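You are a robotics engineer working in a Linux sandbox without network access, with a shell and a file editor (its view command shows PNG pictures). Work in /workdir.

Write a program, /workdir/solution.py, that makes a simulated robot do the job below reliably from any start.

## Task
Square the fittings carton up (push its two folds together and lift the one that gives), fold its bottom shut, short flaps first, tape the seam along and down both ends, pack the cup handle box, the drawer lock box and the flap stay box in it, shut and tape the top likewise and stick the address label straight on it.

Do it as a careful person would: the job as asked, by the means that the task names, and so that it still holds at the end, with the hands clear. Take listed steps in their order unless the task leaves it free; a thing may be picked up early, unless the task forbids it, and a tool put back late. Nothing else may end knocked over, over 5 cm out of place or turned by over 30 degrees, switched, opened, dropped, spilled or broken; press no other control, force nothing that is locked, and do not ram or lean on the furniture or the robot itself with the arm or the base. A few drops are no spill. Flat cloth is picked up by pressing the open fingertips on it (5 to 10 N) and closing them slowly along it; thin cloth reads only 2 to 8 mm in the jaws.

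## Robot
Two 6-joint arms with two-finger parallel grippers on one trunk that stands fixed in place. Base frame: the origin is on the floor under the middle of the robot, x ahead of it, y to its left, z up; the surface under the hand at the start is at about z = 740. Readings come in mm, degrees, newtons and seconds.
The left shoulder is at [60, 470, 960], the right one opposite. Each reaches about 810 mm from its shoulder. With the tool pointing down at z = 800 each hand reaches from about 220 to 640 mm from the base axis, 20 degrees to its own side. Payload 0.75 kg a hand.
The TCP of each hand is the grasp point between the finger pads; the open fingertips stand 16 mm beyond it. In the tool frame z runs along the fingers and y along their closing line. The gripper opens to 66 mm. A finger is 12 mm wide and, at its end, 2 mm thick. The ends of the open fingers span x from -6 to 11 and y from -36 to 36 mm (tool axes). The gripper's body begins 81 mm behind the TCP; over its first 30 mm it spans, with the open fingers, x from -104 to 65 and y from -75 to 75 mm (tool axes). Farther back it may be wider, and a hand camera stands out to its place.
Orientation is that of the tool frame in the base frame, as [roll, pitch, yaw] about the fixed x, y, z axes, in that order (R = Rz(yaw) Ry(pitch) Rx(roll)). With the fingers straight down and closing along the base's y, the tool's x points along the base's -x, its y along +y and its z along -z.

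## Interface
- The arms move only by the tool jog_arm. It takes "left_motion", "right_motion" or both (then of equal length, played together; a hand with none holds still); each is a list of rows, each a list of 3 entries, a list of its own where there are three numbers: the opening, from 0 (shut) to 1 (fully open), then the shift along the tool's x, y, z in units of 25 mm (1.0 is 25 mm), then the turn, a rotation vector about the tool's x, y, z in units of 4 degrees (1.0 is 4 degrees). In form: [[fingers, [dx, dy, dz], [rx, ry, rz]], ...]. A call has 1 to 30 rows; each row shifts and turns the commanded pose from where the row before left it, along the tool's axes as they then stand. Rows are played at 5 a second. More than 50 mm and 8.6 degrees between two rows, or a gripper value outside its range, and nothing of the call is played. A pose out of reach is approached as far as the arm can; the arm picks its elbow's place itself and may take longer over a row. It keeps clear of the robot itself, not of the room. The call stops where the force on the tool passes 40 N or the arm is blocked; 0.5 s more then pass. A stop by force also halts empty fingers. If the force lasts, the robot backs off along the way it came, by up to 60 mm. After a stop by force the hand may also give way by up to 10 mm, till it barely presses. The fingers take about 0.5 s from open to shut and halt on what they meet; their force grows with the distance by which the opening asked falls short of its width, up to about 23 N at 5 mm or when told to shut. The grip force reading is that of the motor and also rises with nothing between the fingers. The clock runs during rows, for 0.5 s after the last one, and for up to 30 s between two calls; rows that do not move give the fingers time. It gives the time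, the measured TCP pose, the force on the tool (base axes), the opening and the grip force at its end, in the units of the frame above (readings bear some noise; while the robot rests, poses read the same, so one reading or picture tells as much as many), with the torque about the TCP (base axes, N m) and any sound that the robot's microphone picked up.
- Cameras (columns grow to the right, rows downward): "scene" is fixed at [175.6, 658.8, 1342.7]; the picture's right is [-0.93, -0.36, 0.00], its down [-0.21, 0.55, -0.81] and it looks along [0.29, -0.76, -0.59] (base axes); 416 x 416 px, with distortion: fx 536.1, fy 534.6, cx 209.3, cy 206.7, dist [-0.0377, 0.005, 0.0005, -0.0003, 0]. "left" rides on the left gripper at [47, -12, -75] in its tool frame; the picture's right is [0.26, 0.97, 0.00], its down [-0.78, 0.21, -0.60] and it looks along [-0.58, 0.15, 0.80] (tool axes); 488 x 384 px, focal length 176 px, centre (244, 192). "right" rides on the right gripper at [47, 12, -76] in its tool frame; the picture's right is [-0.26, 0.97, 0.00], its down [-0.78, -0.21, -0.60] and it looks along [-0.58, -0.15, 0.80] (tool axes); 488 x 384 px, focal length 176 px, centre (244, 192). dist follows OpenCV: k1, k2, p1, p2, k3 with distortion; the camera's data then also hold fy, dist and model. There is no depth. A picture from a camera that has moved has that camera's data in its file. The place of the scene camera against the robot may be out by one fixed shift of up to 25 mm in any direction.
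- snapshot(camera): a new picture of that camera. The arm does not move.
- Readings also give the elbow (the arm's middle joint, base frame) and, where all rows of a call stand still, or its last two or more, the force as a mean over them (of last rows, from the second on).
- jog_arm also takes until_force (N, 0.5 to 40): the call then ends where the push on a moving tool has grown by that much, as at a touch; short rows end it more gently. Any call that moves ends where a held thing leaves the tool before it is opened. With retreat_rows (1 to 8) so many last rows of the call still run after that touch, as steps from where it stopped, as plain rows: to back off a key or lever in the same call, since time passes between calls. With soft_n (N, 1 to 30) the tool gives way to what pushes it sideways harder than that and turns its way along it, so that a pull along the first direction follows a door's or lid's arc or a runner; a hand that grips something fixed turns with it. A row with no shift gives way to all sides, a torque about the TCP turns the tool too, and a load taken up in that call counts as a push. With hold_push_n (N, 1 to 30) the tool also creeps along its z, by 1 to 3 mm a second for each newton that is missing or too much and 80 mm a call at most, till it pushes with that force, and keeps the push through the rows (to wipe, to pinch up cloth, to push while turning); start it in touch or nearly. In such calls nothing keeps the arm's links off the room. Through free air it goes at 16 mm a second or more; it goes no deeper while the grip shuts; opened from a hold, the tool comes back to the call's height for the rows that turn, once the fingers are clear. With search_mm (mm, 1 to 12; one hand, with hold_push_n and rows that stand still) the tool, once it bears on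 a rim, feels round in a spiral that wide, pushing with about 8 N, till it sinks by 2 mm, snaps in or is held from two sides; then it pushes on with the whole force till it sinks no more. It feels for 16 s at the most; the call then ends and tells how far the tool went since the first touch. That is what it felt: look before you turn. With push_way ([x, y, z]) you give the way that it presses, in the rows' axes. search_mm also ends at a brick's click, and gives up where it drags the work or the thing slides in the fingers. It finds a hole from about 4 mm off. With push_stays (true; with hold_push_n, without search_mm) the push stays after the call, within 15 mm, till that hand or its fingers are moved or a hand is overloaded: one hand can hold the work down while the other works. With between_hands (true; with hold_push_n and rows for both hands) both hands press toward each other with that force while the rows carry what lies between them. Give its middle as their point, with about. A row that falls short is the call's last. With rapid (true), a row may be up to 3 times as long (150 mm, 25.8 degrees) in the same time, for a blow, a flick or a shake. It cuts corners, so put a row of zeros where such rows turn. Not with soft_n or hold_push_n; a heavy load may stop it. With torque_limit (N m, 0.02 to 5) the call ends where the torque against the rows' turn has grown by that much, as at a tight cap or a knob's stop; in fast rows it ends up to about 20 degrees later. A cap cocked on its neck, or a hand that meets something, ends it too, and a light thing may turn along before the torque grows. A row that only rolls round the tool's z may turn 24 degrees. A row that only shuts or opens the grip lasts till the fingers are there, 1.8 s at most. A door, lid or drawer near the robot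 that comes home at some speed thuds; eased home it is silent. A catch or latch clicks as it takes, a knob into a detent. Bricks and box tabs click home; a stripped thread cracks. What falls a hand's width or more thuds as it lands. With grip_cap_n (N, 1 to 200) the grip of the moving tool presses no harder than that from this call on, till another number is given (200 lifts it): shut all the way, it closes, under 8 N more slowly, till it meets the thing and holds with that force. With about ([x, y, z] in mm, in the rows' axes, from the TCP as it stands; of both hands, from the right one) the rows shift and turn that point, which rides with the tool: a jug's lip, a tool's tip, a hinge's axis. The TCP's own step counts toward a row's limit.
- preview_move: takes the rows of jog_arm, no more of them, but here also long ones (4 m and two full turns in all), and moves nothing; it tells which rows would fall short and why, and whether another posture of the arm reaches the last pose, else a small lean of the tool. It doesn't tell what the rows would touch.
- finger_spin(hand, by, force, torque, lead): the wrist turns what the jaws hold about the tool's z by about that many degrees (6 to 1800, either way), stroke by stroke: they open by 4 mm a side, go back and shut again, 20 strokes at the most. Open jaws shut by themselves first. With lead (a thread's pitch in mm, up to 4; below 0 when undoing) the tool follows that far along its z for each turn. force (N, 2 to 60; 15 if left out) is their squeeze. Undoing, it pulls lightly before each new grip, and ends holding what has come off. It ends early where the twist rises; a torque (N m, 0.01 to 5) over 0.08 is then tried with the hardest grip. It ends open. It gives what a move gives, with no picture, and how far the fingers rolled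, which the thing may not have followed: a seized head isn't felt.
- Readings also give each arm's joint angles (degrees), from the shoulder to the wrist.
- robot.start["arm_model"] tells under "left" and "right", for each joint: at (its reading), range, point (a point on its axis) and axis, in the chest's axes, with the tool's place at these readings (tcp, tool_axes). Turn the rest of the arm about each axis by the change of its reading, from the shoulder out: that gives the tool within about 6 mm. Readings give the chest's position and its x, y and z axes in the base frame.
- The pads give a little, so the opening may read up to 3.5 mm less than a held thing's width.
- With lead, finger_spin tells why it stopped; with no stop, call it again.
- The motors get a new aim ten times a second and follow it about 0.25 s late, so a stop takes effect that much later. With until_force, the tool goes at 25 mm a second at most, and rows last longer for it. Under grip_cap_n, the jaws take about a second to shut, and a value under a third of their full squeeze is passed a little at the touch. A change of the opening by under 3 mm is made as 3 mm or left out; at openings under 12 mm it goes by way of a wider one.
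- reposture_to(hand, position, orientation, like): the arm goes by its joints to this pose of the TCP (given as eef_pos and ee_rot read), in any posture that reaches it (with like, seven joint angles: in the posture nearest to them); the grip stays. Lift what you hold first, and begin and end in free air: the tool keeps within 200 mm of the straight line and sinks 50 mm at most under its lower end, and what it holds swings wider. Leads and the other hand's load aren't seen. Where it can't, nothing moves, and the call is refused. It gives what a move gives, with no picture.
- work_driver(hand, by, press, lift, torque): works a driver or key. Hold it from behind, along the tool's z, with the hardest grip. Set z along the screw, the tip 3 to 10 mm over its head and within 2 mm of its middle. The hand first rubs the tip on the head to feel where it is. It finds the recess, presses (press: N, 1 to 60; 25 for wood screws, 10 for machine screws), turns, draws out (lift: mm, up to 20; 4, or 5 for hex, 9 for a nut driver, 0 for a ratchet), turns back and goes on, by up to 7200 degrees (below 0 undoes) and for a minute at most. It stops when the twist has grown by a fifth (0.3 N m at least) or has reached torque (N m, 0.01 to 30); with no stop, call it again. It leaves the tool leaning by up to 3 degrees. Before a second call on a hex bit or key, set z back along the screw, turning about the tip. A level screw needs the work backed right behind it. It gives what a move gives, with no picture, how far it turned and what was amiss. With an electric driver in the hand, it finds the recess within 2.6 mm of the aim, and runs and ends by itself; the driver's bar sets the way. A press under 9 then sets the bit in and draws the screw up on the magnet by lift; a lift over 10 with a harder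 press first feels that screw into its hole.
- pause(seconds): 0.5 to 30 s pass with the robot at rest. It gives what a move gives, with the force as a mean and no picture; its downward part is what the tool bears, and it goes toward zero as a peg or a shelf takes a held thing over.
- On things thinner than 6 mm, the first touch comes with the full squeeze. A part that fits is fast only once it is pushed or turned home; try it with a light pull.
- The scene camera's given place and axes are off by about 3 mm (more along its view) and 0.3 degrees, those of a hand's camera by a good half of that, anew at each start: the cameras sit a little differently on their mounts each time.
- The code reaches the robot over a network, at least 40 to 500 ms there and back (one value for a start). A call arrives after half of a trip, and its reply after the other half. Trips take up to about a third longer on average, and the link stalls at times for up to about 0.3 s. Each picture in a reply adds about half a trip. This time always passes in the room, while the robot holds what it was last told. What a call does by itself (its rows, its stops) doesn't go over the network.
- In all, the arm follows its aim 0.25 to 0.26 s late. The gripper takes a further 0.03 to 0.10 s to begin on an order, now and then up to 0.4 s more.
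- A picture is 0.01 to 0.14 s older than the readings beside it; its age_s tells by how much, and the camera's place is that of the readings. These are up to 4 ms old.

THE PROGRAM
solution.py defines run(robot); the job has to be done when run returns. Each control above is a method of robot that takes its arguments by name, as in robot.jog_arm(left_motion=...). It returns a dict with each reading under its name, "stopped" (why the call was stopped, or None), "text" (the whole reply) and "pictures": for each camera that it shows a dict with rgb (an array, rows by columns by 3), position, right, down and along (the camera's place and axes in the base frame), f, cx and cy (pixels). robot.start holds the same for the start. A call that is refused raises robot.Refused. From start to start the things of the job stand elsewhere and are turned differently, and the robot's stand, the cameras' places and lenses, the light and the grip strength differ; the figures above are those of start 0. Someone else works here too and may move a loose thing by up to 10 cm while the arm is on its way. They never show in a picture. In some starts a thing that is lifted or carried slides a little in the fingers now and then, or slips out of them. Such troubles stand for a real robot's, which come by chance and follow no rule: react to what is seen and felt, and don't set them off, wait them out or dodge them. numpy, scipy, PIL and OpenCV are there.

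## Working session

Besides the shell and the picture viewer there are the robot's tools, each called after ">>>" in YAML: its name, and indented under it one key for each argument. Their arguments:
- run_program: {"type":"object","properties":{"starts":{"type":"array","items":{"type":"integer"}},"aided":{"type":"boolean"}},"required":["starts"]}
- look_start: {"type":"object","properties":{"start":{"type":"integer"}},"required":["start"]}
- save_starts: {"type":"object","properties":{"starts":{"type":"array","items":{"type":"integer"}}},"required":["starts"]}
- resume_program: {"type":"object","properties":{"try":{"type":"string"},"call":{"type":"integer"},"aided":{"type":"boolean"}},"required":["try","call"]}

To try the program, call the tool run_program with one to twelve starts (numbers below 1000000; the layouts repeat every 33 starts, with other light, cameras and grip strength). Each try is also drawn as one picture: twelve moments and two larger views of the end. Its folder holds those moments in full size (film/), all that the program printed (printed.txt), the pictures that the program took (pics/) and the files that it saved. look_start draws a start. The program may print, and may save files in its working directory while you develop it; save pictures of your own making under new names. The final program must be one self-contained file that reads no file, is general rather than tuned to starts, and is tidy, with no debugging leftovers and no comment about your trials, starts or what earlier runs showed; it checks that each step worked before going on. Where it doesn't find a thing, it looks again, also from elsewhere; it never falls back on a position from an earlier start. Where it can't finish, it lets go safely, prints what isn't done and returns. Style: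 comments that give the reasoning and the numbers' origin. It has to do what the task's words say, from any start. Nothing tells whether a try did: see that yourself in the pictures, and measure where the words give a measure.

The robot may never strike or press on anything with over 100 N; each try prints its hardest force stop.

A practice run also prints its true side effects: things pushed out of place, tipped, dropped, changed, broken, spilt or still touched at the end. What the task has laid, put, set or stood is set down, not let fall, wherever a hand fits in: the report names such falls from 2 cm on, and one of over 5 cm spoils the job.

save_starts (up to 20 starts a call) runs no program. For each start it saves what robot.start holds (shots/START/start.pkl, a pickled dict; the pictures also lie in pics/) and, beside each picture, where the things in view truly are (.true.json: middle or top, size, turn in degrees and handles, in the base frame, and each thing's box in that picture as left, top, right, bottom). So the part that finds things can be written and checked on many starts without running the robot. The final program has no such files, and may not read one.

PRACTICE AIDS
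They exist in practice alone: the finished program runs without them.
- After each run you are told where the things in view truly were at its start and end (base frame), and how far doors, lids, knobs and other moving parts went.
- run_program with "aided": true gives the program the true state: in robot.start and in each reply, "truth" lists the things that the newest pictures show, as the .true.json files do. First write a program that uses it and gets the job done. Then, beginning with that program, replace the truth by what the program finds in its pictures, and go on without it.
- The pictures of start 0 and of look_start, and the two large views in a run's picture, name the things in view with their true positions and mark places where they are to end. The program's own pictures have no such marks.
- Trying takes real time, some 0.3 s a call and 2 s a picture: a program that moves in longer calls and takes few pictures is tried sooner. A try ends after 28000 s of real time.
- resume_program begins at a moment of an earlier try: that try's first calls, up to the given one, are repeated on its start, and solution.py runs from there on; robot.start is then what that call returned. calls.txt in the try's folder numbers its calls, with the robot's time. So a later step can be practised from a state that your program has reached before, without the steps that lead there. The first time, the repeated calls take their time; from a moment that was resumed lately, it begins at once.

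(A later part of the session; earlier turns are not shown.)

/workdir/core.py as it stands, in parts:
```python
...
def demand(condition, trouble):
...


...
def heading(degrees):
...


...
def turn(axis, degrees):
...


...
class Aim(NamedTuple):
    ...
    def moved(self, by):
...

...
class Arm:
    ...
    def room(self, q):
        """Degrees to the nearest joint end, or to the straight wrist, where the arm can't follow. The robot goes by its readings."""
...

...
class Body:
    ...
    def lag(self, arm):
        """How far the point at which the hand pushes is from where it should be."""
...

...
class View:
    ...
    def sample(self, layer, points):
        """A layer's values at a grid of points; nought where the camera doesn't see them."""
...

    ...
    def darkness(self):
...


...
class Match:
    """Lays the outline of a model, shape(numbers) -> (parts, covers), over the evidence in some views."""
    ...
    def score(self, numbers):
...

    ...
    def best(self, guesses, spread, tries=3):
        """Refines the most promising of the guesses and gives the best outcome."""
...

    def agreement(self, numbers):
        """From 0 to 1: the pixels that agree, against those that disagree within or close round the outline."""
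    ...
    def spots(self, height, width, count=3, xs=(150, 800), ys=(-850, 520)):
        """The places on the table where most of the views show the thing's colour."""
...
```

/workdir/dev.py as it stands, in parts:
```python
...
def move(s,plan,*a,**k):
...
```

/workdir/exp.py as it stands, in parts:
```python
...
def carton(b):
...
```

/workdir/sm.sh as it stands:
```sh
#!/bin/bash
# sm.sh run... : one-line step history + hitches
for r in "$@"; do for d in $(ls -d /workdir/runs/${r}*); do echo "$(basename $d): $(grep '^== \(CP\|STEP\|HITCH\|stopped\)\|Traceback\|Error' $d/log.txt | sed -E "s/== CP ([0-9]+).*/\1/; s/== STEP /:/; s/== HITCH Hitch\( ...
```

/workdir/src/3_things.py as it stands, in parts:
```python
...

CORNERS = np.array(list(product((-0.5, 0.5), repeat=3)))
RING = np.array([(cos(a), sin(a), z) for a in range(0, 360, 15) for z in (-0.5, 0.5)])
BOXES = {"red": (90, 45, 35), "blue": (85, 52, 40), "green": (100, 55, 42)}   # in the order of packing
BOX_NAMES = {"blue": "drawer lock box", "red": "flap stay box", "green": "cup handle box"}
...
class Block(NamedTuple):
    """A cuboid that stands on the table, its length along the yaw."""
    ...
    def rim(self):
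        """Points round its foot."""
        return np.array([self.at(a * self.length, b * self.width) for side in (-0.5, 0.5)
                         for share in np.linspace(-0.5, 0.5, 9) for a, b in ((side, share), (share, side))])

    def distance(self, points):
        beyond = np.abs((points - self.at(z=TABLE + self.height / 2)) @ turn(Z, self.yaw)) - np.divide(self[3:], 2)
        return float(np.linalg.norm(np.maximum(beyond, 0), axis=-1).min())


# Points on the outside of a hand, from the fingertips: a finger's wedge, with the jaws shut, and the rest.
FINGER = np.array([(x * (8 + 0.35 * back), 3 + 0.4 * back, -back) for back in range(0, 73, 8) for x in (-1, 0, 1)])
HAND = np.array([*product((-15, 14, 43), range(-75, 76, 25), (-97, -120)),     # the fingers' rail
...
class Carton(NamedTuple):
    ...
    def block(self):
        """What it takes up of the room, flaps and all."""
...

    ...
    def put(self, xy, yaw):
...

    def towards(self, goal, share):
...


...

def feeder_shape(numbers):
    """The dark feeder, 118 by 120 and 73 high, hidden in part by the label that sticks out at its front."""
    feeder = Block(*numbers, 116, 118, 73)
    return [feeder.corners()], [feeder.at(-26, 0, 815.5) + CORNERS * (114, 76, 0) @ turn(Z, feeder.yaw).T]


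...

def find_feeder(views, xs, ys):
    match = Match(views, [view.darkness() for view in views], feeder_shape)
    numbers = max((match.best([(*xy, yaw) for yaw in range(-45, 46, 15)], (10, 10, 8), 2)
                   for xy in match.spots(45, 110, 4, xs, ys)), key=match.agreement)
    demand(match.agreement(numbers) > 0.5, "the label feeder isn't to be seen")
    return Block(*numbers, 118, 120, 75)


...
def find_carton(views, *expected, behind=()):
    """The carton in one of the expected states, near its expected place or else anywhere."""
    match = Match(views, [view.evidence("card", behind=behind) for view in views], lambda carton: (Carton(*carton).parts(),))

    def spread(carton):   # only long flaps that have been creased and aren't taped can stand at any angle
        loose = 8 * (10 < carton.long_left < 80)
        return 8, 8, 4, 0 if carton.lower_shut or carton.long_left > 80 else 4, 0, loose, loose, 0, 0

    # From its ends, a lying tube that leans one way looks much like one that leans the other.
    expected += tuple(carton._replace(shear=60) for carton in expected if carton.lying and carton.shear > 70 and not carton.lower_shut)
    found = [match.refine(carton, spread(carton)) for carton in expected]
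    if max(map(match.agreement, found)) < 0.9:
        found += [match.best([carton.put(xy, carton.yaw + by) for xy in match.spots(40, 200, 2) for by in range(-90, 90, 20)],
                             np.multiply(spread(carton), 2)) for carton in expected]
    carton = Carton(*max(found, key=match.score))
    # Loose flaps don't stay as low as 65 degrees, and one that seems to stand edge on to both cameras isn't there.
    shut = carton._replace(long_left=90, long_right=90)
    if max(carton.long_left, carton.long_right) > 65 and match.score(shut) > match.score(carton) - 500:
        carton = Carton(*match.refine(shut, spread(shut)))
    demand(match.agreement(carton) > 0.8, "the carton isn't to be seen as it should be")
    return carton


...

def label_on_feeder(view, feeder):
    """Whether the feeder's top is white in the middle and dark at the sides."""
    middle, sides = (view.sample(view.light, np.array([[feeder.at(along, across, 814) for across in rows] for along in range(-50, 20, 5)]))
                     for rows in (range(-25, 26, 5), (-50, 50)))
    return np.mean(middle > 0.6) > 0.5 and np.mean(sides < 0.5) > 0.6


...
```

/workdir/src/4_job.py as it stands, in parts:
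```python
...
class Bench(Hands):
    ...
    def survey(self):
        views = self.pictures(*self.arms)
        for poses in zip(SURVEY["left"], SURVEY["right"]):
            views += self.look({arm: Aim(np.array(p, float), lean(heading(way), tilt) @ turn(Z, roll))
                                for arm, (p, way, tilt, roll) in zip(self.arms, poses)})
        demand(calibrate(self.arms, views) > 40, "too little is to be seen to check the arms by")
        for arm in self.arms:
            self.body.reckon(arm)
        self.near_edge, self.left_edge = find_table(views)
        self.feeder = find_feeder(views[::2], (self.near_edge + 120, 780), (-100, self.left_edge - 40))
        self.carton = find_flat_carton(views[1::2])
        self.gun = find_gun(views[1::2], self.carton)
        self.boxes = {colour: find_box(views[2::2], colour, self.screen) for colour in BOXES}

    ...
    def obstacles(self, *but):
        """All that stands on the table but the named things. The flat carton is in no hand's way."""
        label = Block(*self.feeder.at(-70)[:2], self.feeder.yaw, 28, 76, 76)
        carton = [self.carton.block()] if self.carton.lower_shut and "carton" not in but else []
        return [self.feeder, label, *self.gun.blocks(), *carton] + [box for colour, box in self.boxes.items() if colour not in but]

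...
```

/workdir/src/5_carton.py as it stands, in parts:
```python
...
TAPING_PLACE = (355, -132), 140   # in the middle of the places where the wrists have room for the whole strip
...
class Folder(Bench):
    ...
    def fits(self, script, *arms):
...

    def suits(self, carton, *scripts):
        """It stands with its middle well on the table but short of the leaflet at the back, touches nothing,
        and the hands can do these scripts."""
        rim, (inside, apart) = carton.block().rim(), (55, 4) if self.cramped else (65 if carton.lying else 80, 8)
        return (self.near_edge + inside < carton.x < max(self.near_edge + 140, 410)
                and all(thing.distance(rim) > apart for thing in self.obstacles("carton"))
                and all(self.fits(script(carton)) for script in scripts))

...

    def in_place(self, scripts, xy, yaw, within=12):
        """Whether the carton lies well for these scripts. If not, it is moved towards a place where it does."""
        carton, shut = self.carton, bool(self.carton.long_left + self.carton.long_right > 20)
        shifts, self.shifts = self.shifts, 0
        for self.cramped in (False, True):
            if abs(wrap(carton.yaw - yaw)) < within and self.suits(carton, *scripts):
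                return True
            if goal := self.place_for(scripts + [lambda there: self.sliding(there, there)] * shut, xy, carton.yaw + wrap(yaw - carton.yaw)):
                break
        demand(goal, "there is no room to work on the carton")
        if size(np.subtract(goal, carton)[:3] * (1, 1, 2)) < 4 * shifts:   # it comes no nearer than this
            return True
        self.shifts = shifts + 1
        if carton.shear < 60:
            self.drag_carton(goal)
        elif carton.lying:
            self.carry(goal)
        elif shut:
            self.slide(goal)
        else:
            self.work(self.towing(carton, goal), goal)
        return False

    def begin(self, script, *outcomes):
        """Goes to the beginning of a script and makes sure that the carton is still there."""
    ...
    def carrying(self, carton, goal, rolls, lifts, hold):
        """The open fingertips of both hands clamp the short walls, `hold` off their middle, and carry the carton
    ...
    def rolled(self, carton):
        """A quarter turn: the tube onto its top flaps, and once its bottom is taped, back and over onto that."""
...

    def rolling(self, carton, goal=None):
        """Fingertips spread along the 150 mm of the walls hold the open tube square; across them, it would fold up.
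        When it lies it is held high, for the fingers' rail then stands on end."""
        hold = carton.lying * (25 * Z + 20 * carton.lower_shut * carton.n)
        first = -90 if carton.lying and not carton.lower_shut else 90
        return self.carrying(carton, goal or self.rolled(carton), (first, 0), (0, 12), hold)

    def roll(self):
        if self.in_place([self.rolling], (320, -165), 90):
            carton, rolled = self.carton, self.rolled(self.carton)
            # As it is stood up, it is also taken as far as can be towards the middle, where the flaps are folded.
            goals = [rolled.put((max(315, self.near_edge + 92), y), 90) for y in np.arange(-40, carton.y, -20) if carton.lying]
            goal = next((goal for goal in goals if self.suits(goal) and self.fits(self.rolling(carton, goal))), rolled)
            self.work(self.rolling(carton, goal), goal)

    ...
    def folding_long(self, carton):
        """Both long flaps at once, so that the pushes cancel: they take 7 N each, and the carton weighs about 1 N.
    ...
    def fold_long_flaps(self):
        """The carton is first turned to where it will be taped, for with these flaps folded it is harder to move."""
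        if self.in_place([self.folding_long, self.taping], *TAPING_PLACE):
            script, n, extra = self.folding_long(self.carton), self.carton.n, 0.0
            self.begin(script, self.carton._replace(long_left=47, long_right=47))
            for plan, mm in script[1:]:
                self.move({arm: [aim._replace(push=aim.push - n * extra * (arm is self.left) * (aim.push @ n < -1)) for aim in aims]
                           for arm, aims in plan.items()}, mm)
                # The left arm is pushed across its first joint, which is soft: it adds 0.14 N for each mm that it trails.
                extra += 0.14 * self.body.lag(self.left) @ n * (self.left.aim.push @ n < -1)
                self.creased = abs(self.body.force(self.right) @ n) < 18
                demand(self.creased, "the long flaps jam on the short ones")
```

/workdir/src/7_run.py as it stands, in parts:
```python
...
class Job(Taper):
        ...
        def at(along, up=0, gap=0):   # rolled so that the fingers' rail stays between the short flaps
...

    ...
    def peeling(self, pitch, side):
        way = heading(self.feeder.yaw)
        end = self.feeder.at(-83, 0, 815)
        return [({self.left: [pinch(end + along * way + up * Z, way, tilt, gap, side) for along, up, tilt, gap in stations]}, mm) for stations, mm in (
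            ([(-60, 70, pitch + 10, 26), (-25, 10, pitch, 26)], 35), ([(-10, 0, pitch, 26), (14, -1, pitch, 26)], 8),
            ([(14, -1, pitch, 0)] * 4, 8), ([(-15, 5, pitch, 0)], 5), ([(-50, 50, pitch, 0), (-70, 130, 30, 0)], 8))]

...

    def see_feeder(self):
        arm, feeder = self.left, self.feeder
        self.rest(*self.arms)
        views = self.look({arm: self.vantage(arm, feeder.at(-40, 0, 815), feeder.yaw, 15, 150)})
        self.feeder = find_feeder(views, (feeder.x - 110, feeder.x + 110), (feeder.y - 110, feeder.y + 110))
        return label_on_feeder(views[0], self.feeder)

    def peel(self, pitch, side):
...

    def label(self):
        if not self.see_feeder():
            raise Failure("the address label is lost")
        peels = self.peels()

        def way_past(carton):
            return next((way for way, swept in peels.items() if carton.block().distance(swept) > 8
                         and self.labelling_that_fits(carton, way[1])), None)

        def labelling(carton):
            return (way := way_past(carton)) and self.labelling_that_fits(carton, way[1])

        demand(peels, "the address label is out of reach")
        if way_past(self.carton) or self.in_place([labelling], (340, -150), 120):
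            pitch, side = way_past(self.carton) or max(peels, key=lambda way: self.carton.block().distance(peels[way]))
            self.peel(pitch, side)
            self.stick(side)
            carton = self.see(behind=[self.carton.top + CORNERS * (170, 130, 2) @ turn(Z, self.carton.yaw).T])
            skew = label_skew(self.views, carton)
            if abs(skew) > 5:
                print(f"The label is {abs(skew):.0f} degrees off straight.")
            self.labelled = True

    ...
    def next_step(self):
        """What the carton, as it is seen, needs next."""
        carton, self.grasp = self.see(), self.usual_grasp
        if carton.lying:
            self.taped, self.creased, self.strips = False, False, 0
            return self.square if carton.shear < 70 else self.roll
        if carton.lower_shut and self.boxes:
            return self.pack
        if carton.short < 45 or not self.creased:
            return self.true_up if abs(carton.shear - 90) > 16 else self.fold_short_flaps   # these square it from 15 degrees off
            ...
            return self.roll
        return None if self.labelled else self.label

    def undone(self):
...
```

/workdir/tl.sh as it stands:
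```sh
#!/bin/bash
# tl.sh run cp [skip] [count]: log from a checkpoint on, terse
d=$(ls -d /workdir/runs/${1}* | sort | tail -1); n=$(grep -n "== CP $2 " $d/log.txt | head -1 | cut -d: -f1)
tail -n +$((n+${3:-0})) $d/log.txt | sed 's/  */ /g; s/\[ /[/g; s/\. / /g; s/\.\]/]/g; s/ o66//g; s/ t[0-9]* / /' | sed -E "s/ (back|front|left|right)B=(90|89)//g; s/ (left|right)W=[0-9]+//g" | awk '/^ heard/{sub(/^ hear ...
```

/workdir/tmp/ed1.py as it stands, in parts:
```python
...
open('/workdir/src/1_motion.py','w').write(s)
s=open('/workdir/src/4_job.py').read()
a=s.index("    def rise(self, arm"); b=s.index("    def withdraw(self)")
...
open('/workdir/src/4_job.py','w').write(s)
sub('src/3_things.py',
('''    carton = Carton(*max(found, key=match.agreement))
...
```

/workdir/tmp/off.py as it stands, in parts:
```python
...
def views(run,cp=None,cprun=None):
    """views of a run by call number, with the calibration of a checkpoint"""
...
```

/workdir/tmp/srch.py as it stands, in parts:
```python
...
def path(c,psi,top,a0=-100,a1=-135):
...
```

View /workdir/tmp/a.png

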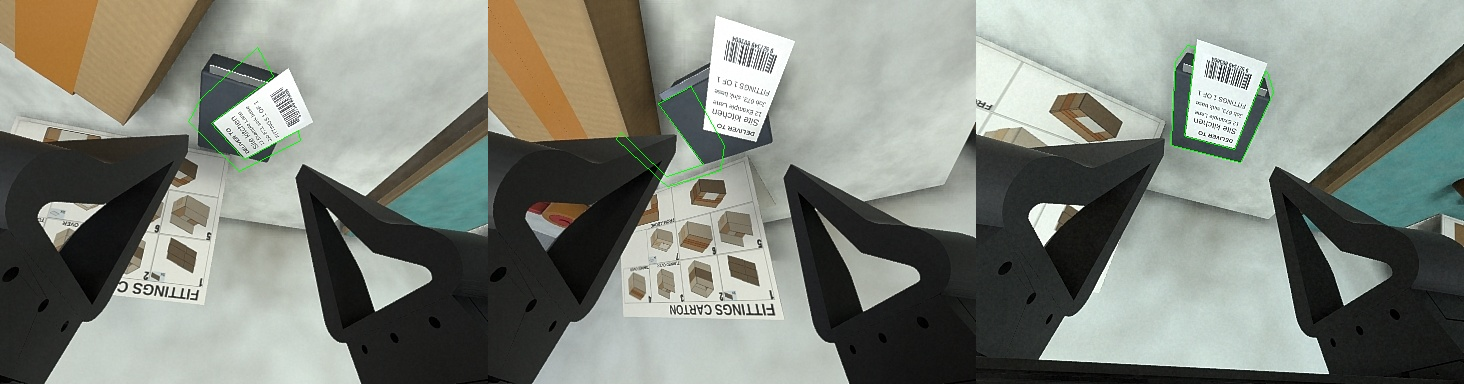

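```bash
cd /workdir && ./sm.sh 109_start175 | cut -c1-700; cat src/1_motion.py | sed -n 150,391p
```

```text
109_start175:  !!'the thing has left the fingers'  85:square 99:square 125:roll 143:short 162:long 174:long 191:long 202:long 219:tape 233:tape 247:tape  !!"the tape doesn't come off the roll"  298:tape  !!'the carton has been moved'  316:tape 330:tape  !!"the tape doesn't come off the roll"  380:tape  !!'the carton has been moved'  398:tape 412:tape  !!"the tape doesn't come off the roll"  464:tape  !!'the carton has been moved'  482:tape 496:tape  !!'the thing has left the fingers'  553:tape  !!'the carton has been moved'  == stopped 
        axes = np.array([s * Z, R1[:, 1], R1[:, 1], s * R3[:, 2], R4[:, 1], s * R[:, 2]])
        return wrist + R[:, 2] * self.HAND, R, points, axes

    def solve(self, p, R):
        """The joint angles for a pose, with the wrist bent either way; none if out of reach."""
        s, w = -self.side, p - R[:, 2] * self.HAND - self.shoulder
        a, b, d = size(self.UPPER), self.FORE, size(w)
        if d > a + b - 3:
            return []
        kink = np.arctan2(self.UPPER[0], self.UPPER[2])
        q2 = np.arctan2(size(w[:2]), w[2]) - np.arccos((a * a + d * d - b * b) / (2 * a * d)) - kink
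        q3 = np.pi - np.arccos((a * a + b * b - d * d) / (2 * a * b)) + kink
        M = (turn(Z, bearing(w)) @ turn(Y, np.degrees(q2 + q3))).T @ R
        return [np.degrees([s * np.arctan2(w[1], w[0]), q2, q3, s * np.arctan2(k * M[1, 2], k * M[0, 2]),
                            k * np.arccos(np.clip(M[2, 2], -1, 1)), s * np.arctan2(k * M[2, 1], -k * M[2, 0])])
                for k in (1, -1)]

    def room(self, q):
        """Degrees to the nearest joint end, or to the straight wrist, where the arm can't follow. The robot goes by its readings."""
        q = q - self.offset
        return min((q - self.LOW).min(), (self.HIGH - q).min(), abs(q[4]) - 8)

    def follow(self, q, aims):
        """The least room on straight lines from the joint angles q through the aims."""
        least, last = self.room(q), self.chain(q)[:2]
        for aim in aims:
            n = steps(last, aim, 40, 8)
            if n > 21:   # half a turn might be made either way round
                return -np.inf
            for k in range(1, n + 1):
                options = self.solve(*between(last, aim, k / n))
                if not options or np.abs(options[int(q[4] < 0)] - q).max() > 70:
                    return -np.inf
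                q = options[int(q[4] < 0)]
                least = min(least, self.room(q))
            last = aim
        return least

    def told(self, q, aim):
        """The pose to ask for so that the soft joints end at q, pushing as the aim says."""
        p, R, points, axes = self.chain(q)
        elbow, wrist = points[2], points[4]
        # Link masses in kg and the lags in degrees are fitted to readings of free moves:
        # each joint trails by its friction, the shoulder's growing with the weight that it bears.
        masses = ((0.8, 0.3 * self.shoulder + 0.7 * elbow), (0.75, (elbow + wrist) / 2), (1.05, wrist + R[:, 2] * 66))
        weight = 9.81e-3 * sum(m * (c - self.shoulder) @ np.cross(axes[1], Z) for m, c in masses)
        lag = -self.drift * np.array([0.08, 0.065 * weight + 0.22, 0.45, 0.0, 0.2, 0.1])
        lag[1] += 0.065 * weight - 0.1
        for force, at in ((aim.push, aim.at), (Z * self.load[0], R @ self.load[1])):
            lag -= self.GIVE * np.sum(axes * np.cross((p + at - points) / 1000, force), axis=1)
        p, R = self.chain(q - self.offset - lag - self.trim)[:2]
        return p - R[:, 2] * TIPS, R


class Body:
    """Both arms, moved in the true base frame."""

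    def __init__(self, robot):
        self.robot, self.reply, self.heard = robot, robot.start, ""
        self.left, self.right = self.arms = Arm("left"), Arm("right")
        self.take_stock()

    def joints(self, arm):
        return np.delete(self.reply[arm.name + "_joint angles"], 2)   # the third is a dummy

    def read(self, arm):
        return (np.array(self.reply[arm.name + "_eef_pos"]),
                Rotation.from_euler("xyz", self.reply[arm.name + "_ee_rot"], degrees=True).as_matrix())

    def gap(self, arm):
        return self.reply[arm.name + "_opening"]

    def force(self, arm):
        return np.array(self.reply[arm.name + "_wrist_force"])

    def pose(self, arm):
        """Where the fingertips truly are."""
        p, R = self.read(arm)
        return corrected(arm, self.joints(arm), arm.offset, p + R[:, 2] * TIPS, R)

    def lag(self, arm):
        """How far the point at which the hand pushes is from where it should be."""
        p, R = self.pose(arm)
        return p + R @ arm.aim.R.T @ arm.aim.at - arm.aim.p - arm.aim.at

    def take_stock(self):
        """At the start and after a stop the commanded pose is the measured one."""
        for arm in self.arms:
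            arm.command = self.read(arm)
            self.reckon(arm)

    def reckon(self, arm):
        arm.q, arm.aim = self.joints(arm) + arm.offset, Aim(*self.pose(arm), arm.aim.gap if arm.aim else JAWS)

    def trim(self, *arms):
        """In free air, what a hand falls short by is added to its later commands."""
        for arm in arms or self.arms:
            arm.trim = np.clip(arm.trim + self.joints(arm) + arm.offset - arm.q, -2.5, 2.5)

    def call(self, name, **arguments):
        try:
            self.reply = getattr(self.robot, name)(**arguments)
        except self.robot.Refused as refusal:
            raise Hitch(f"{name} was refused: {refusal}") from None
        self.heard += self.reply.get("heard", "")

    def move(self, plan, mm=35, degrees=7, rest=1, holding=None, **options):
        """Takes each arm of the plan through its aims on straight lines, the arms in step, at so
        many mm and degrees a row. `holding` is the width of a thing that must stay in the jaws."""
        plan = {arm: [aims] if isinstance(aims, Aim) else list(aims) for arm, aims in plan.items()}
        count = max(map(len, plan.values()))
        plan = {arm: aims + aims[-1:] * (count - len(aims)) for arm, aims in plan.items()}
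        for _ in range(4):
            rows = self.lay_out(plan, mm, degrees, rest)
            leg = self.play(rows, options)
            demand(not holding or min(map(self.gap, plan)) > holding - 9, "the thing has left the fingers")
            if leg is None:
                return
            # Springy card or a box just let go counts as a held thing leaving: go on from there.
            plan = {arm: aims[leg:] for arm, aims in plan.items()}
        raise Hitch("the move keeps being stopped")

    def lay_out(self, plan, mm, degrees, rest):
        """Rows of (number of the leg, {arm: (aim, joint angles)})."""
        rows, last = [], {arm: (arm.aim, arm.q) for arm in plan}
        for leg, ends in enumerate(zip(*plan.values())):
            begins = [last[arm][0] for arm in plan]
            n = max(steps(a, b, mm, degrees) for a, b in zip(begins, ends))
            for share in np.arange(1, n + 1) / n:
                for arm, a, b in zip(plan, begins, ends):
                    aim = Aim(*between(a, b, share), a.gap if b.gap is None else b.gap,
                              a.push + (b.push - a.push) * share, a.at + (b.at - a.at) * share)
                    options = arm.solve(aim.p, aim.R)
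                    if not options:
                        raise Hitch(f"the {arm.name} hand can't reach {aim.p.round()}")
                    last[arm] = aim, min(options, key=lambda q: size(q - last[arm][1]))
                rows.append((leg, dict(last)))
        return rows + rows[-1:] * rest

    def play(self, rows, options):
        """Plays the rows; gives the leg at which a held thing left the tool, if one did."""
        while rows:
            arms, legs = list(rows[0][1]), []
            before = {arm: (arm.aim, arm.q, arm.command, arm.drift) for arm in arms}
            motions = {arm.name + "_motion": [] for arm in arms}
            while rows and len(legs) <= 27:
                (leg, row), rows = rows[0], rows[1:]
                told = {}
                for arm, (aim, q) in row.items():
                    arm.drift = np.clip(arm.drift + (q - arm.q) / 0.4, -1, 1)
                    arm.aim, arm.q, told[arm] = aim, q, arm.told(q, aim)
                n = max(steps(arm.command, told[arm], 49, 8.4) for arm in arms)
                legs += [leg] * n
                for arm in arms:
                    for k in range(n, 0, -1):
                        (p0, R0), (p, R) = arm.command, between(arm.command, told[arm], 1 / k)
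                        motions[arm.name + "_motion"].append([float(arm.aim.gap / JAWS), (R0.T @ (p - p0) / 25).tolist(),
                                                              (rotation_vector(R0.T @ R) / 4).tolist()])
                        arm.command = p, R
            try:
                self.call("jog_arm", **motions, **options)
            except Hitch:
                for arm, state in before.items():
                    arm.aim, arm.q, arm.command, arm.drift = state
                raise
            stopped = self.reply["stopped"]
            short = [text for key, text in self.reply.items() if "out of reach" in key]
            if stopped:
                self.take_stock()
                if "held thing" not in stopped:
                    raise Hitch(stopped)
                return legs[int(stopped.split("row ")[1].split()[0].strip(":")) - 1]
            if short:   # the commanded pose is now unknown: a move by the joints to where the arm is sets it anew
                for arm in arms:
                    self.reckon(arm)
                    self.reposture(arm, arm.q)
                raise Hitch(short[0])
        return None

    def rise(self, arm, z=1010):
        """Straight up, as far as the reach allows."""
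        for top in np.arange(z, arm.aim.p[2], -30):
            if arm.follow(arm.q, [arm.aim.moved(Z * (top - arm.aim.p[2]))]) > 0:
                return self.move({arm: Aim(point(arm.aim.p, top), arm.aim.R)})

    def enter(self, plan, **options):
        """Brings each arm through free air to the first of its aims, with the wrist bent the way
        that leaves room for the others too. If no straight line leads there, it goes by its joints."""
        plan = {arm: [aims] if isinstance(aims, Aim) else aims for arm, aims in plan.items()}
        for arm, aims in plan.items():
            if arm.follow(arm.q, aims) <= 3:
                self.change_posture(arm, aims)
        straight = {arm: aims[0] for arm, aims in plan.items()
                    if steps(arm.aim, aims[0], 0.1, 0.1) > 1 or aims[0].gap not in (None, arm.aim.gap)}
        if straight:
            self.move(straight, **options)

    def change_posture(self, arm, aims):
        """By the joints to well above the first aim. Where the even path of the joints strays 200 mm from the
        straight line or sinks by 50, the robot takes another that can't be foreseen: so it goes in stages that don't."""
        def even(q):
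            path = np.array([arm.chain(q)[0] for q in np.linspace(arm.q, q, 9)])
            line = np.linspace(path[0], path[-1], 9)
            return abs(q[4]) > 12 and max(map(size, path - line)) < 140 and path[:, 2].min() > line[:, 2].min() - 30

        postures = [(2 * min(arm.follow(q, aims), 10) + up / 20 - size(q - arm.q) / 50, q)
                    for up in (0, 40, 80, 120) if aims[0].p[2] + up < 1100 or not up for q in arm.solve(aims[0].p + Z * up, aims[0].R)]
        merit, goal = max(postures, key=lambda posture: posture[0], default=(-np.inf, None))
        demand(merit > -16, f"the {arm.name} hand can't work at {aims[0].p.round()}")
        self.rise(arm, 1040)
        for _ in range(8):
            if not any(self.reposture(arm, q) for q in [*filter(even, np.linspace(goal, arm.q, 8, endpoint=False)), goal]):
                break
            if size(goal - arm.q) < 0.01:
                return
        raise Hitch(f"the {arm.name} arm finds no way to {aims[0].p.round()}")

    def reposture(self, arm, q):
        """Whether the robot has found a way to these joint angles."""
        arm.drift, arm.trim = np.clip((q - arm.q) / 0.4, -1, 1), np.zeros(6)
        aim = Aim(*arm.chain(q)[:2], arm.aim.gap)
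        p, R = arm.told(q, aim)
        try:
            self.call("reposture_to", hand=arm.name, position=p.tolist(), like=np.insert(q - arm.offset, 2, 0).tolist(),
                      orientation=Rotation.from_matrix(R).as_euler("xyz", degrees=True).tolist())
        except Hitch:
            return False
        if self.reply["stopped"]:
            self.take_stock()
            raise Hitch(self.reply["stopped"])
        arm.aim, arm.q, arm.command = aim, q, (p, R)
        return True

    def picture(self, arm):
        return View(self.robot.snapshot(camera=arm.name)["pictures"][arm.name], arm, self)


def corrected(arm, readings, offset, p, R):
    """A pose that rides on the hand, moved from where the motors place it to where it is."""
    p0, R0 = arm.chain(readings)[:2]
    p1, R1 = arm.chain(readings + offset)[:2]
    return p1 + R1 @ R0.T @ (p - p0), R1 @ R0.T @ R
```

```bash
cd /workdir && W=150 ./tl.sh 109_start175 174 0 48; echo; n=$(./sm.sh 109_start176 | grep -o '[0-9]*:long' | sed -n 2p | cut -d: -f1); W=150 ./tl.sh 109_start176 $n 0 22
```

```text
== CP 174 t308
#175 l [326 -23 1096] e[-2 2 9] F[-1 3 -1] | r [471 -212 1096] e[2 -2 1] F[-6 -2 -3]
 find_carton [406.1 -106.3 139.8 93.8 88 0 0 0 0 ] agree 0.96 in[403 -106 911] -40 backB=-1 backW=93 frontT=1 leftB=92 rightB=92
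== STEP fold_long_flaps
#178 l [475 -25 1042] e[2 3 11] F[-5 4 -3] o0 | r [337 -188 1042] e[0 -4 0] F[3 1 1] o0
#179 l [475 -25 978] e[3 3 6] F[5 -5 0] o0 | r [337 -188 978] e[0 -3 2] F[0 0 1] o0
 still_there 1.0 agree 0.99 [2.9 -2.9 -1.5]
#182 l [458 -44 980] e[-2 0 14] F[-1 1 0] o0 | r [354 -168 980] e[-1 0 -1] F[-2 -1 0] o0
#183 l [452 -53 979] e[-6 -3 14] F[2 4 2] o0 | r [361 -160 979] e[0 2 -1] F[-5 -4 2] o0
#184 l [446 -59 977] e[-5 -4 14] F[2 4 6] o0 | r [366 -154 977] e[1 2 -1] F[-8 -5 2] o0
#185 l [441 -65 973] e[-7 -5 5] F[2 2 5] o0 | r [372 -147 973] e[0 1 -4] F[-5 -4 1] o0
#186 l [435 -73 967] e[-1 2 -2] F[2 2 5] o0 | r [378 -140 967] e[0 0 -6] F[-6 -5 2] o0
#187 l [429 -79 959] e[7 8 -6] F[1 4 5] o0 | r [383 -133 959] e[-1 -1 -8] F[-5 -7 3] o0
#188 l [424 -85 948] e[-15 -7 -10] F[0 -1 3] o0 | r [388 -128 948] e[-2 0 -10] F[-2 -2 0] o0
#189 l [421 -88 936] e[-9 -3 -9] F[-2 0 5] o0 | r [391 -124 936] e[-1 0 -9] F[-1 -1 1] o0
#190 l [420 -89 924] e[-9 -2 -10] F[-2 -1 5] o0 | r [392 -123 924] e[-3 -2 -12] F[0 0 1] o0
#191 l [456 -47 998] e[-3 -2 3] F[0 -1 -2] o0 | r [356 -165 998] e[-2 3 -1] F[3 2 0] o0
== CP 191 t332
#192 l [322 -22 1073] e[-6 -1 3] F[0 0 -2] | r [466 -210 1073] e[2 4 -3] F[-4 -1 -3]
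 find_carton [456.4 -65.9 139.6 90.6 88 4.4 39.3 0 0 ] agree 0.97 in[449 -61 911] -40 backB=40 backW=93 frontB=4 frontT=-1 leftB=92 rightB=92
== STEP fold_long_flaps
#195 l [419 73 986] e[1 -1 7] F[0 0 1] o30 | r [494 -204 986] e[-1 4 1] F[3 1 1] o30
#196 l [419 73 856] e[0 -3 6] F[0 0 2] o30 | r [494 -204 856] e[-2 4 -5] F[1 0 1] o30
 still_there 1.0 agree 0.97 [-1.7 0.4 -0.5]
#199 l [425 51 856] e[2 1 1] F[-3 4 1] o30 | r [488 -183 856] e[0 -7 -6] F[-2 -3 -1] o30
#200 l [379 9 856] e[0 2 -4] F[2 -1 -1] o30 | r [443 -225 856] e[3 -4 0] F[5 0 -2] o30
#201 l [373 30 856] e[-1 -1 -1] F[2 -3 -2] o30 | r [449 -246 856] e[0 0 2] F[1 0 -1] o30
#202 l [373 30 986] e[0 0 -1] F[0 0 -2] o30 | r [449 -246 986] e[0 -2 3] F[0 1 -2] o30
== CP 202 t347
#203 l [326 -23 1096] e[-3 -1 -1] F[-2 4 -2] | r [471 -212 1096] e[2 -3 4] F[-5 -1 -2]
 find_carton [410.5 -108.3 137.8 91.8 88 4.4 39.3 0 0 ] agree 0.98 in[406 -105 911] -42 backB=40 backW=93 frontB=4 leftB=92 rightB=92
== STEP fold_long_flaps
#206 l [482 -29 1042] e[1 3 -1] F[-4 2 0] o0 | r [339 -188 1042] e[1 -2 1] F[3 1 0] o0
#207 l [482 -29 978] e[2 2 -6] F[6 -5 0] o0 | r [339 -188 978] e[-1 -2 2] F[0 0 1] o0
 still_there 1.0 agree 1.00 [0.2 0.1 0.2]
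#210 l [465 -48 980] e[-4 -2 -1] F[2 -2 -1] o0 | r [356 -168 980] e[0 -1 0] F[-2 -1 0] o0
#211 l [458 -56 979] e[-29 -19 2] F[1 -3 0] o0 | r [363 -160 979] e[3 2 2] F[-2 -1 1] o0
#212 l [452 -62 977] e[-14 -9 3] F[2 -2 1] o0 | r [369 -154 977] e[4 2 0] F[-2 -2 0] o0
#213 l [446 -69 973] e[-3 0 3] F[2 -1 1] o0 | r [375 -148 973] e[3 1 -2] F[-4 -3 -2] o0
#214 l [440 -76 967] e[3 5 -4] F[-3 4 2] o0 | r [381 -141 967] e[2 1 -4] F[-3 -3 0] o0
#215 l [434 -82 959] e[12 10 -8] F[2 1 4] o0 | r [387 -135 959] e[1 -1 -6] F[-4 -4 1] o0
#216 l [430 -87 948] e[18 16 -11] F[1 3 4] o0 | r [391 -129 948] e[-1 -2 -9] F[-6 -4 2] o0
#217 l [426 -91 936] e[25 20 -11] F[0 3 6] o0 | r [395 -126 936] e[-2 -2 -10] F[-6 -5 2] o0
#218 l [425 -92 924] e[29 20 1] F[4 6 14] o0 | r [396 -125 924] e[0 -1 -1] F[-3 -7 13] o0
#219 l [463 -51 998] e[-3 -2 4] F[0 0 -2] o0 | r [358 -166 998] e[0 2 0] F[3 1 0] o0
== CP 219 t370
#220 l [326 -24 1073] e[-4 1 2] F[1 -1 -2] | r [470 -212 1073] e[2 2 1] F[-5 -2 -2]
 find_carton [457.6 -82.8 135.9 83.3 88 90 90 0 0 ] agree 0.97 in[445 -72 911] -44 backB=50 backW=92 frontB=4 leftB=92 rightB=92

== CP 196 t316
#197 l [270 -47 1096] e[-5 -1 11] F[0 4 -2] | r [415 -236 1096] e[2 -3 4] F[-4 -2 -2] o65
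 find_carton [356.5 -131.4 139.5 91.4 88 0 0 0 0 ] agree 0.97 in[348 -128 911] -41 backT=1 backW=93 leftB=92 rightB=94
== STEP fold_long_flaps
#200 l [426 -50 1042] e[0 -1 10] F[-3 3 -2] o0 | r [287 -213 1042] e[1 -1 4] F[2 1 0] o0
#201 l [426 -50 978] e[-1 -2 12] F[0 -1 2] o0 | r [287 -213 978] e[0 -1 4] F[1 -1 1] o0
 still_there 1.0 agree 0.99 [-0.3 -1.6 0.6]
#204 l [409 -70 980] e[0 1 -1] F[-3 4 -1] o0 | r [304 -193 980] e[1 0 1] F[-3 -2 0] o0
#205 l [402 -78 979] e[0 0 0] F[0 6 1] o0 | r [311 -185 979] e[1 -1 1] F[-4 -5 0] o0
#206 l [397 -84 977] e[4 2 -1] F[2 8 3] o0 | r [316 -179 977] e[2 0 1] F[-6 -5 2] o0
#207 l [391 -91 973] e[3 1 -2] F[1 8 3] o0 | r [322 -172 973] e[2 1 1] F[-5 -5 4] o0
#208 l [385 -98 967] e[3 0 -1] F[2 4 5] o0 | r [328 -165 967] e[3 1 1] F[-5 -4 4] o0
#209 l [379 -104 959] e[1 0 -1] F[5 0 6] o0 | r [333 -158 959] e[3 1 1] F[-3 -3 6] o0
#210 l [375 -110 948] e[-5 0 -8] F[3 -2 6] o0 | r [338 -153 948] e[3 1 0] F[-2 -2 6] o0
#211 l [372 -113 936] e[-4 2 -10] F[1 2 9] o0 | r [341 -149 936] e[3 1 -1] F[0 -1 6] o0
#212 l [371 -115 924] e[-2 -1 2] F[1 -1 14] o0 | r [342 -148 924] e[1 0 2] F[1 0 13] o0
#213 l [407 -72 998] e[-4 -1 -2] F[1 -2 -2] o0 | r [306 -190 998] e[0 0 -1] F[2 2 -1] o0
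== CP 213 t340
#214 l [272 -47 1073] e[-6 -1 -1] F[0 -2 -1] | r [418 -193 1091] e[2 1 1] F[-4 -1 -2]
 find_carton [353.1 -131.4 139 89.8 88 45.6 49.4 0 0 ] agree 0.98 in[347 -130 911] -41 backB=49 backT=-1 backW=90 frontB=47 frontT=2 leftB=92 rightB=9
== STEP tape
#217 l [310 330 1000] e[-5 -2 -4] F[1 0 0] | r [310 -450 1000] e[-1 2 -2] F[3 0 0]
```

```bash
cd /workdir && cat > tmp/e1.py <<'E'
import sys; sys.path.insert(0,'/workdir')
from tmp.sub import sub
sub('src/3_things.py',
('''CORNERS = np.array(list(product((-0.5, 0.5), repeat=3)))
''','''CORNERS = np.array(list(product((-0.5, 0.5), repeat=3)))
RIM = np.array([(a, b, 0) for side in (-0.5, 0.5) for share in np.linspace(-0.5, 0.5, 9) for a, b in ((side, share), (share, side))])
'''),
('''        return np.array([self.at(a * self.length, b * self.width) for side in (-0.5, 0.5)
                         for share in np.linspace(-0.5, 0.5, 9) for a, b in ((side, share), (share, side))])
''','''        return self.at() + RIM * self[3:] @ turn(Z, self.yaw).T
'''),
('''        return float(np.linalg.norm(np.maximum(beyond, 0), axis=-1).min())
''','''        return float(np.linalg.norm(np.maximum(beyond, 0), axis=-1).min())

    def apart(self, other):
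        return min(self.distance(other.rim()), other.distance(self.rim()))
'''),
('''        loose = 8 * (10 < carton.long_left < 80)
''','''        loose = 8 * (10 < max(carton.long_left, carton.long_right) < 80)
'''),
('''    if max(carton.long_left, carton.long_right) > 65 and match.score(shut) > match.score(carton) - 500:
''','''    if (any(state.long_left > 80 for state in expected) and max(carton.long_left, carton.long_right) > 65
            and match.score(shut) > match.score(carton) - 500):
'''),
('''def feeder_shape(numbers):
    """The dark feeder, 118 by 120 and 73 high, hidden in part by the label that sticks out at its front."""
    feeder = Block(*numbers, 116, 118, 73)
    return [feeder.corners()], [feeder.at(-26, 0, 815.5) + CORNERS * (114, 76, 0) @ turn(Z, feeder.yaw).T]
''','''def label_on(feeder, along=0.0, across=0.0, twist=0.0):
    """The label, 114 by 76, and the room under it. It sticks out by 24 at the feeder's front, unless it has been pushed."""
    return Block(*(feeder.at(31 + along, across) - 57 * heading(feeder.yaw + twist))[:2], feeder.yaw + twist, 114, 76, 75.5)


def feeder_shape(numbers):
    """The dark feeder, 118 by 120 and 73 high, hidden in part by the label."""
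    feeder = Block(*numbers[:3], 116, 118, 73)
    return [feeder.corners()], [label_on(feeder, *numbers[3:]).corners()[1::2]]
'''),
('''def find_feeder(views, xs, ys):
    match = Match(views, [view.darkness() for view in views], feeder_shape)
    numbers = max((match.best([(*xy, yaw) for yaw in range(-45, 46, 15)], (10, 10, 8), 2)
                   for xy in match.spots(45, 110, 4, xs, ys)), key=match.agreement)
    demand(match.agreement(numbers) > 0.5, "the label feeder isn't to be seen")
    return Block(*numbers, 118, 120, 75)
''','''def find_feeder(views, xs, ys, was=None):
    """The feeder and the label. The label may have been pushed askew if the feeder `was` seen before."""
    match = Match(views, [view.darkness() for view in views], feeder_shape)
    numbers = max((match.best([(*xy, yaw) for yaw in range(-45, 46, 15)], (10, 10, 8), 2)
                   for xy in match.spots(45, 110, 4, xs, ys)), key=match.agreement)
    if was:
        askew = match.best([(*was[:3], 0, across, twist) for across in (-20, 0, 20) for twist in range(-60, 61, 15)], (3, 3, 2, 6, 6, 6))
        numbers = askew if match.agreement(askew) > match.agreement(numbers) + 0.08 else numbers
    demand(match.agreement(numbers) > 0.5, "the label feeder isn't to be seen")
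    feeder = Block(*numbers[:3], 118, 120, 75)
    return feeder, label_on(feeder, *numbers[3:])
'''),
('''def label_on_feeder(view, feeder):
    """Whether the feeder's top is white in the middle and dark at the sides."""
    middle, sides = (view.sample(view.light, np.array([[feeder.at(along, across, 814) for across in rows] for along in range(-50, 20, 5)]))
                     for rows in (range(-25, 26, 5), (-50, 50)))
    return np.mean(middle > 0.6) > 0.5 and np.mean(sides < 0.5) > 0.6
''','''def label_seen(view, label):
    """Whether its place is white, but for the print."""
    grid = np.array([[label.at(along, across, 814) for across in range(-25, 26, 5)] for along in range(-25, 45, 5)])
    return np.mean(view.sample(view.light, grid) > 0.6) > 0.5
'''))
sub('src/4_job.py',
('''        self.feeder = find_feeder(views[::2]''','''        self.feeder, self.label = find_feeder(views[::2]'''),
('''        label = Block(*self.feeder.at(-70)[:2], self.feeder.yaw, 28, 76, 76)
''',''),
('''[self.feeder, label, *self.gun''','''[self.feeder, self.label, *self.gun'''))
sub('src/7_run.py',
('''        way = heading(self.feeder.yaw)
        end = self.feeder.at(-83, 0, 815)
''','''        way, end = heading(self.label.yaw), self.label.at(-57, 0, 815)
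'''),
('''    def see_feeder(self):''','''    def see_label(self):'''),
('''        self.feeder = find_feeder(views, (feeder.x - 110, feeder.x + 110), (feeder.y - 110, feeder.y + 110))
        return label_on_feeder(views[0], self.feeder)
''','''        self.feeder, self.label = find_feeder(views, (feeder.x - 110, feeder.x + 110), (feeder.y - 110, feeder.y + 110), feeder)
        return label_seen(views[0], self.label)
'''),
('''    def label(self):
        if not self.see_feeder():''','''    def address(self):
        if not self.see_label():'''),
('''else self.label
''','''else self.address
'''))
sub('src/5_carton.py',
('''    def suits(self, carton, *scripts):
''','''    def room(self, carton):
        return min(map(carton.block().apart, self.obstacles("carton")))

    def suits(self, carton, *scripts):
'''),
('''        rim, (inside, apart) = carton.block().rim(), (55, 4) if self.cramped else (65 if carton.lying else 80, 8)
        return (self.near_edge + inside < carton.x < max(self.near_edge + 140, 410)
                and all(thing.distance(rim) > apart for thing in self.obstacles("carton"))
                and all(''','''        inside, apart = (55, 4) if self.cramped else (65 if carton.lying else 80, 8)
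        return (self.near_edge + inside < carton.x < max(self.near_edge + 140, 410) and self.room(carton) > apart
                and all('''),
('''    def in_place(self, scripts, xy, yaw, within=12):
''','''    def stage(self, goal):
        """The goal, or a corner on the way to it if the straight way passes too close to something."""
        def narrowest(by):
            return min(15, *(self.room(a.towards(b, share)) for a, b in ((self.carton, by), (by, goal)) for share in (0.2, 0.4, 0.6, 0.8)))

        corners = (goal.put(xy, yaw) for xy in ((goal.x, self.carton.y), (self.carton.x, goal.y)) for yaw in (self.carton.yaw, goal.yaw))
        return max(goal, *filter(self.suits, corners), goal, key=lambda by: narrowest(by) + 4 * (by is goal))

    def in_place(self, scripts, xy, yaw, within=12):
'''),
('''        self.shifts = shifts + 1
''','''        self.shifts, goal = shifts + 1, self.stage(goal) if shifts < 3 else goal
'''),
('''        return self.carrying(carton, goal or self.rolled(carton), (first, 0), (0, 12), hold)
''','''        return self.room(self.rolled(carton)) > 4 and self.carrying(carton, goal or self.rolled(carton), (first, 0), (0, 12), hold)
'''),
('''            # As it is stood up, it is also taken as far as can be towards the middle, where the flaps are folded.
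''','''            # As it is stood up, it is also taken as far as can be towards the middle, where the flaps are folded.
            # For most of the way it takes up as much room as when it lies, and 20 mm more while its far end rises.
'''),
('''            goal = next((goal for goal in goals if self.suits(goal) and self.fits(self.rolling(carton, goal))), rolled)
''','''            goal = next((goal for goal in goals if self.suits(goal) and self.room(carton.towards(goal, 0.8)) > 20
                         and self.fits(self.rolling(carton, goal))), rolled)
'''),
('''        if self.in_place([self.folding_long, self.taping], *TAPING_PLACE):
            script, n, extra = self.folding_long(self.carton), self.carton.n, 0.0
            self.begin(script, self.carton._replace(long_left=47, long_right=47))
            for plan, mm in script[1:]:
                self.move({arm: [aim._replace(push=aim.push - n * extra * (arm is self.left) * (aim.push @ n < -1)) for aim in aims]
                           for arm, aims in plan.items()}, mm)
''','''        if max(self.carton.long_left, self.carton.long_right) > 20:   # one has been creased, so the pushes wouldn't cancel
            self.holder = self.right if self.carton.long_left < 20 else self.left
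        if self.in_place([self.folding_long, self.taping], *TAPING_PLACE):
            script, n, extra, lower = self.folding_long(self.carton), self.carton.n, 0.0, dict.fromkeys(self.arms, 0.0)
            self.begin(script, self.carton._replace(long_left=47, long_right=47))
            for plan, mm in script[1:]:
                self.move({arm: [aim._replace(push=aim.push - n * extra * (arm is self.left) * (aim.push @ n < -1)).moved(-Z * lower[arm])
                                 for aim in aims] for arm, aims in plan.items()}, mm)
                for arm in plan:   # friction in the shoulder may keep the fingertips over a steep flap's edge
                    steep = abs(arm.aim.push[2]) <= abs(arm.aim.push @ n)
                    lower[arm] = steep * max(0.3 * lower[arm] + 0.7 * self.body.lag(arm)[2], 0)
'''))
E
python3 tmp/e1.py && grep -n "label_on_feeder\|see_feeder\|find_feeder\|'label'\|\.label\b" dev.py dry2.py src/*.py | cut -c1-170; cat dry2.py | head -80
```

```text
dev.py:79:logged('find_feeder',lambda a,r:last()+tr('label feeder')); logged('find_table'); logged('calibrate'); logged('still_there',lambda a,r:last()+str(REF[-1]))
dev.py:86:for n in ('label_skew','label_on_feeder','tape_seen'):
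dev.py:87:    if hasattr(core,n): logged(n,lambda a,r,n=n:(last() if AGREE else '')+tr('address label' if 'label' in n else 'red tape gun'))
dry2.py:42:        for name,b in [('plate',PLATE),('feeder',J.feeder),('label',J.obstacles()[1])]+[('gun',g) for g in J.gun.blocks() if not(a is J.right and STEP[0] in('t
dry2.py:43:            if b.distance(p)<1 and not(name in('label','feeder') and STEP[0]=='label' and not free): note(f'{a.name} hits {name} {"free" if free else ""} {at}'
dry2.py:96:core.find_feeder=lambda *a,**k:WORLD.feeder
src/3_things.py:189:def find_feeder(views, xs, ys, was=None):
src/4_job.py:132:        self.feeder, self.label = find_feeder(views[::2], (self.near_edge + 120, 780), (-100, self.left_edge - 40))
src/4_job.py:151:        return [self.feeder, self.label, *self.gun.blocks(), *carton] + [box for colour, box in self.boxes.items() if colour not in but]
src/7_run.py:97:        way, end = heading(self.label.yaw), self.label.at(-57, 0, 815)
src/7_run.py:136:        self.feeder, self.label = find_feeder(views, (feeder.x - 110, feeder.x + 110), (feeder.y - 110, feeder.y + 110), feeder)
src/7_run.py:137:        return label_seen(views[0], self.label)
"""kinematic dry run of core.py on the true layouts: python3 dry2.py [-v] layouts..."""
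import sys,pickle,time,traceback
sys.path.insert(0,'/workdir')
import numpy as np, core
from core import *
np.set_printoptions(precision=0,suppress=True,linewidth=200)
LAY=pickle.load(open('/workdir/tmp/lay2.pkl','rb'))
EDGE={15:228,29:240,13:268,20:268,25:268,10:315}
V='-v' in sys.argv
REAL=pickle.load(open('/workdir/tmp/edges.pkl','rb'))
import os; SEED=int(os.environ.get('SEED',0))
class W: pass
def world(k):
    e,T=LAY[k]; w=W(); w.edge=REAL[k][-1] if k in REAL else (EDGE.get(k,215),max(e[1],276))
    f=T.get('label feeder') or dict(centre=np.add(T['address label']['centre'],[26,0,0]),yaw=-90); w.feeder=Block(*f['centre'][:2],wrap(f['yaw']+90,180),118,120,75)
    w.boxes={c:Block(*T[n]['centre'][:2],T[n]['yaw'],*BOXES[c]) for c,n in BOX_NAMES.items()}
    g=T.get('red tape gun'); w.gun=Gun(*g['handles'][0][:2],g['yaw']) if g else Gun(*({31:(345,-770,30),5:(330,-590,0),11:(370,-600,28),28:(360,-630,-15),8:(490,-600,-15)}.get(k) or [(340,-580,-7),(426,-561,0),(330,-682,15),(380,-620,5),(420,-680,-7)][k%5]))
    c=T['fittings carton']; u=heading(c['yaw']+180); w.carton=Carton(*(np.array(c['centre'])-75*u)[:2],(c['yaw']+180)%360,shear=3,lying=1)
    if SEED:
        r=np.random.default_rng(SEED*100+k); w.feeder=w.feeder._replace(x=w.feeder.x+r.normal(0,4),y=w.feeder.y+r.normal(0,4),yaw=w.feeder.yaw+r.normal(0,1.5))
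        w.boxes={c:b._replace(x=b.x+r.normal(0,2),y=b.y+r.normal(0,2),yaw=b.yaw+r.normal(0,2)) for c,b in w.boxes.items()}; w.edge=(w.edge[0]+r.choice([-10,0,5]),w.edge[1]+r.choice([-15,0,10])); w.r=r
    w.leaf=None
    for n,t in T.items():
        if 'leaflet' in n: w.leaf=t
    return w
class Fake:
    class Refused(Exception): pass
    start=pickle.load(open('/workdir/shots/0/start.pkl','rb'))
J=None; NOTES=[]; STEP=['']; FREE=[False]; STAT=dict(t=0,calls=0,pics=0)
def note(s):
    key=(STEP[0],s.split('@')[0])
    if key not in [n[0] for n in NOTES]: NOTES.append((key,f'   !! {STEP[0]}: {s}'))
def dense(aim):
    return hand([aim])
def check(free):
    if not hasattr(J,'feeder'): return
    P={a:dense(a.aim) for a in J.arms}
    for a in J.arms:
        if not a.moving: continue
        p=P[a]; body=p[-len(HAND):]; at=f'@{a.aim.p}'
        if body[:,2].min()<TABLE+3: note(f'{a.name} body table {at}')
        for name,b in [('plate',PLATE),('feeder',J.feeder),('label',J.obstacles()[1])]+[('gun',g) for g in J.gun.blocks() if not(a is J.right and STEP[0] in('tape','put_gun_back'))]+[(c,b) for c,b in J.boxes.items() if c!=getattr(J,'busy',None)]:
            if b.distance(p)<1 and not(name in('label','feeder') and STEP[0]=='label' and not free): note(f'{a.name} hits {name} {"free" if free else ""} {at}')
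        if free:
            c=J.guesses[0] if J.guesses else J.carton
            if c.block().distance(p)<2: note(f'{a.name} hits carton free {at}')
        room=a.room(a.q)
        if room<1: note(f'{a.name} room @{room:.0f} q{a.q} {a.aim.p}')
    d=np.linalg.norm(P[J.left][:,None]-P[J.right][None],axis=2).min()
    if d<22: note(f'hands close @{d:.0f} {J.left.aim.p} {J.right.aim.p}')
def play(s,rows,options):
    for a in s.arms: a.moving=a in rows[0][1]
    for leg,row in rows:
        for a,(aim,q) in row.items():
            if np.abs(q-a.q).max()>40: note(f'{a.name} joint jump @{a.q} {q}')
            a.aim,a.q=aim,q
        check(FREE[0])
    s.heard+='rip'; STAT['t']+=len(rows)*0.2+0.9; STAT['calls']+=1
def call(s,name,**k):
    a=s.left if k['hand']=='left' else s.right; q1=np.delete(k['like'],2); q0=a.q.copy(); aim=a.aim
    for b in s.arms: b.moving=b is a
    if V: print('      repost',a.name,q0,'->',q1)
    for t in np.linspace(0,1,15):
        q=q0+(q1-q0)*t; a.aim=Aim(*a.chain(q)[:2],aim.gap); a.q=q
        r=a.room; a.room=lambda q:99; check(True); del a.room
    a.aim,a.q=aim,q0; s.reply=dict(s.reply,stopped=None); STAT['t']+=3; STAT['calls']+=1; STAT['rep']=STAT.get('rep',0)+1
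_enter=Body.enter
def enter(s,*a,**k):
    FREE[0]=True
    try: return _enter(s,*a,**k)
    finally: FREE[0]=False
def picture(s,arm): STAT['pics']+=1; STAT['t']+=0.4
Body.play=play; Body.call=call; Body.enter=enter; Body.picture=picture; Body.trim=lambda s,*a:None
_pose=Body.pose
Body.gap=lambda s,a:a.aim.gap+(10 if HIGH==a.name and J.carton.lower_shut else 0) if STEP[0]=='fold_short_flaps' else a.aim.gap
import os; HIGH=os.environ.get('HIGH')
def bear(s,plan,force):
    if plan: s.move(plan)
    return dict.fromkeys(plan,0.)
Hands.bear=bear
```

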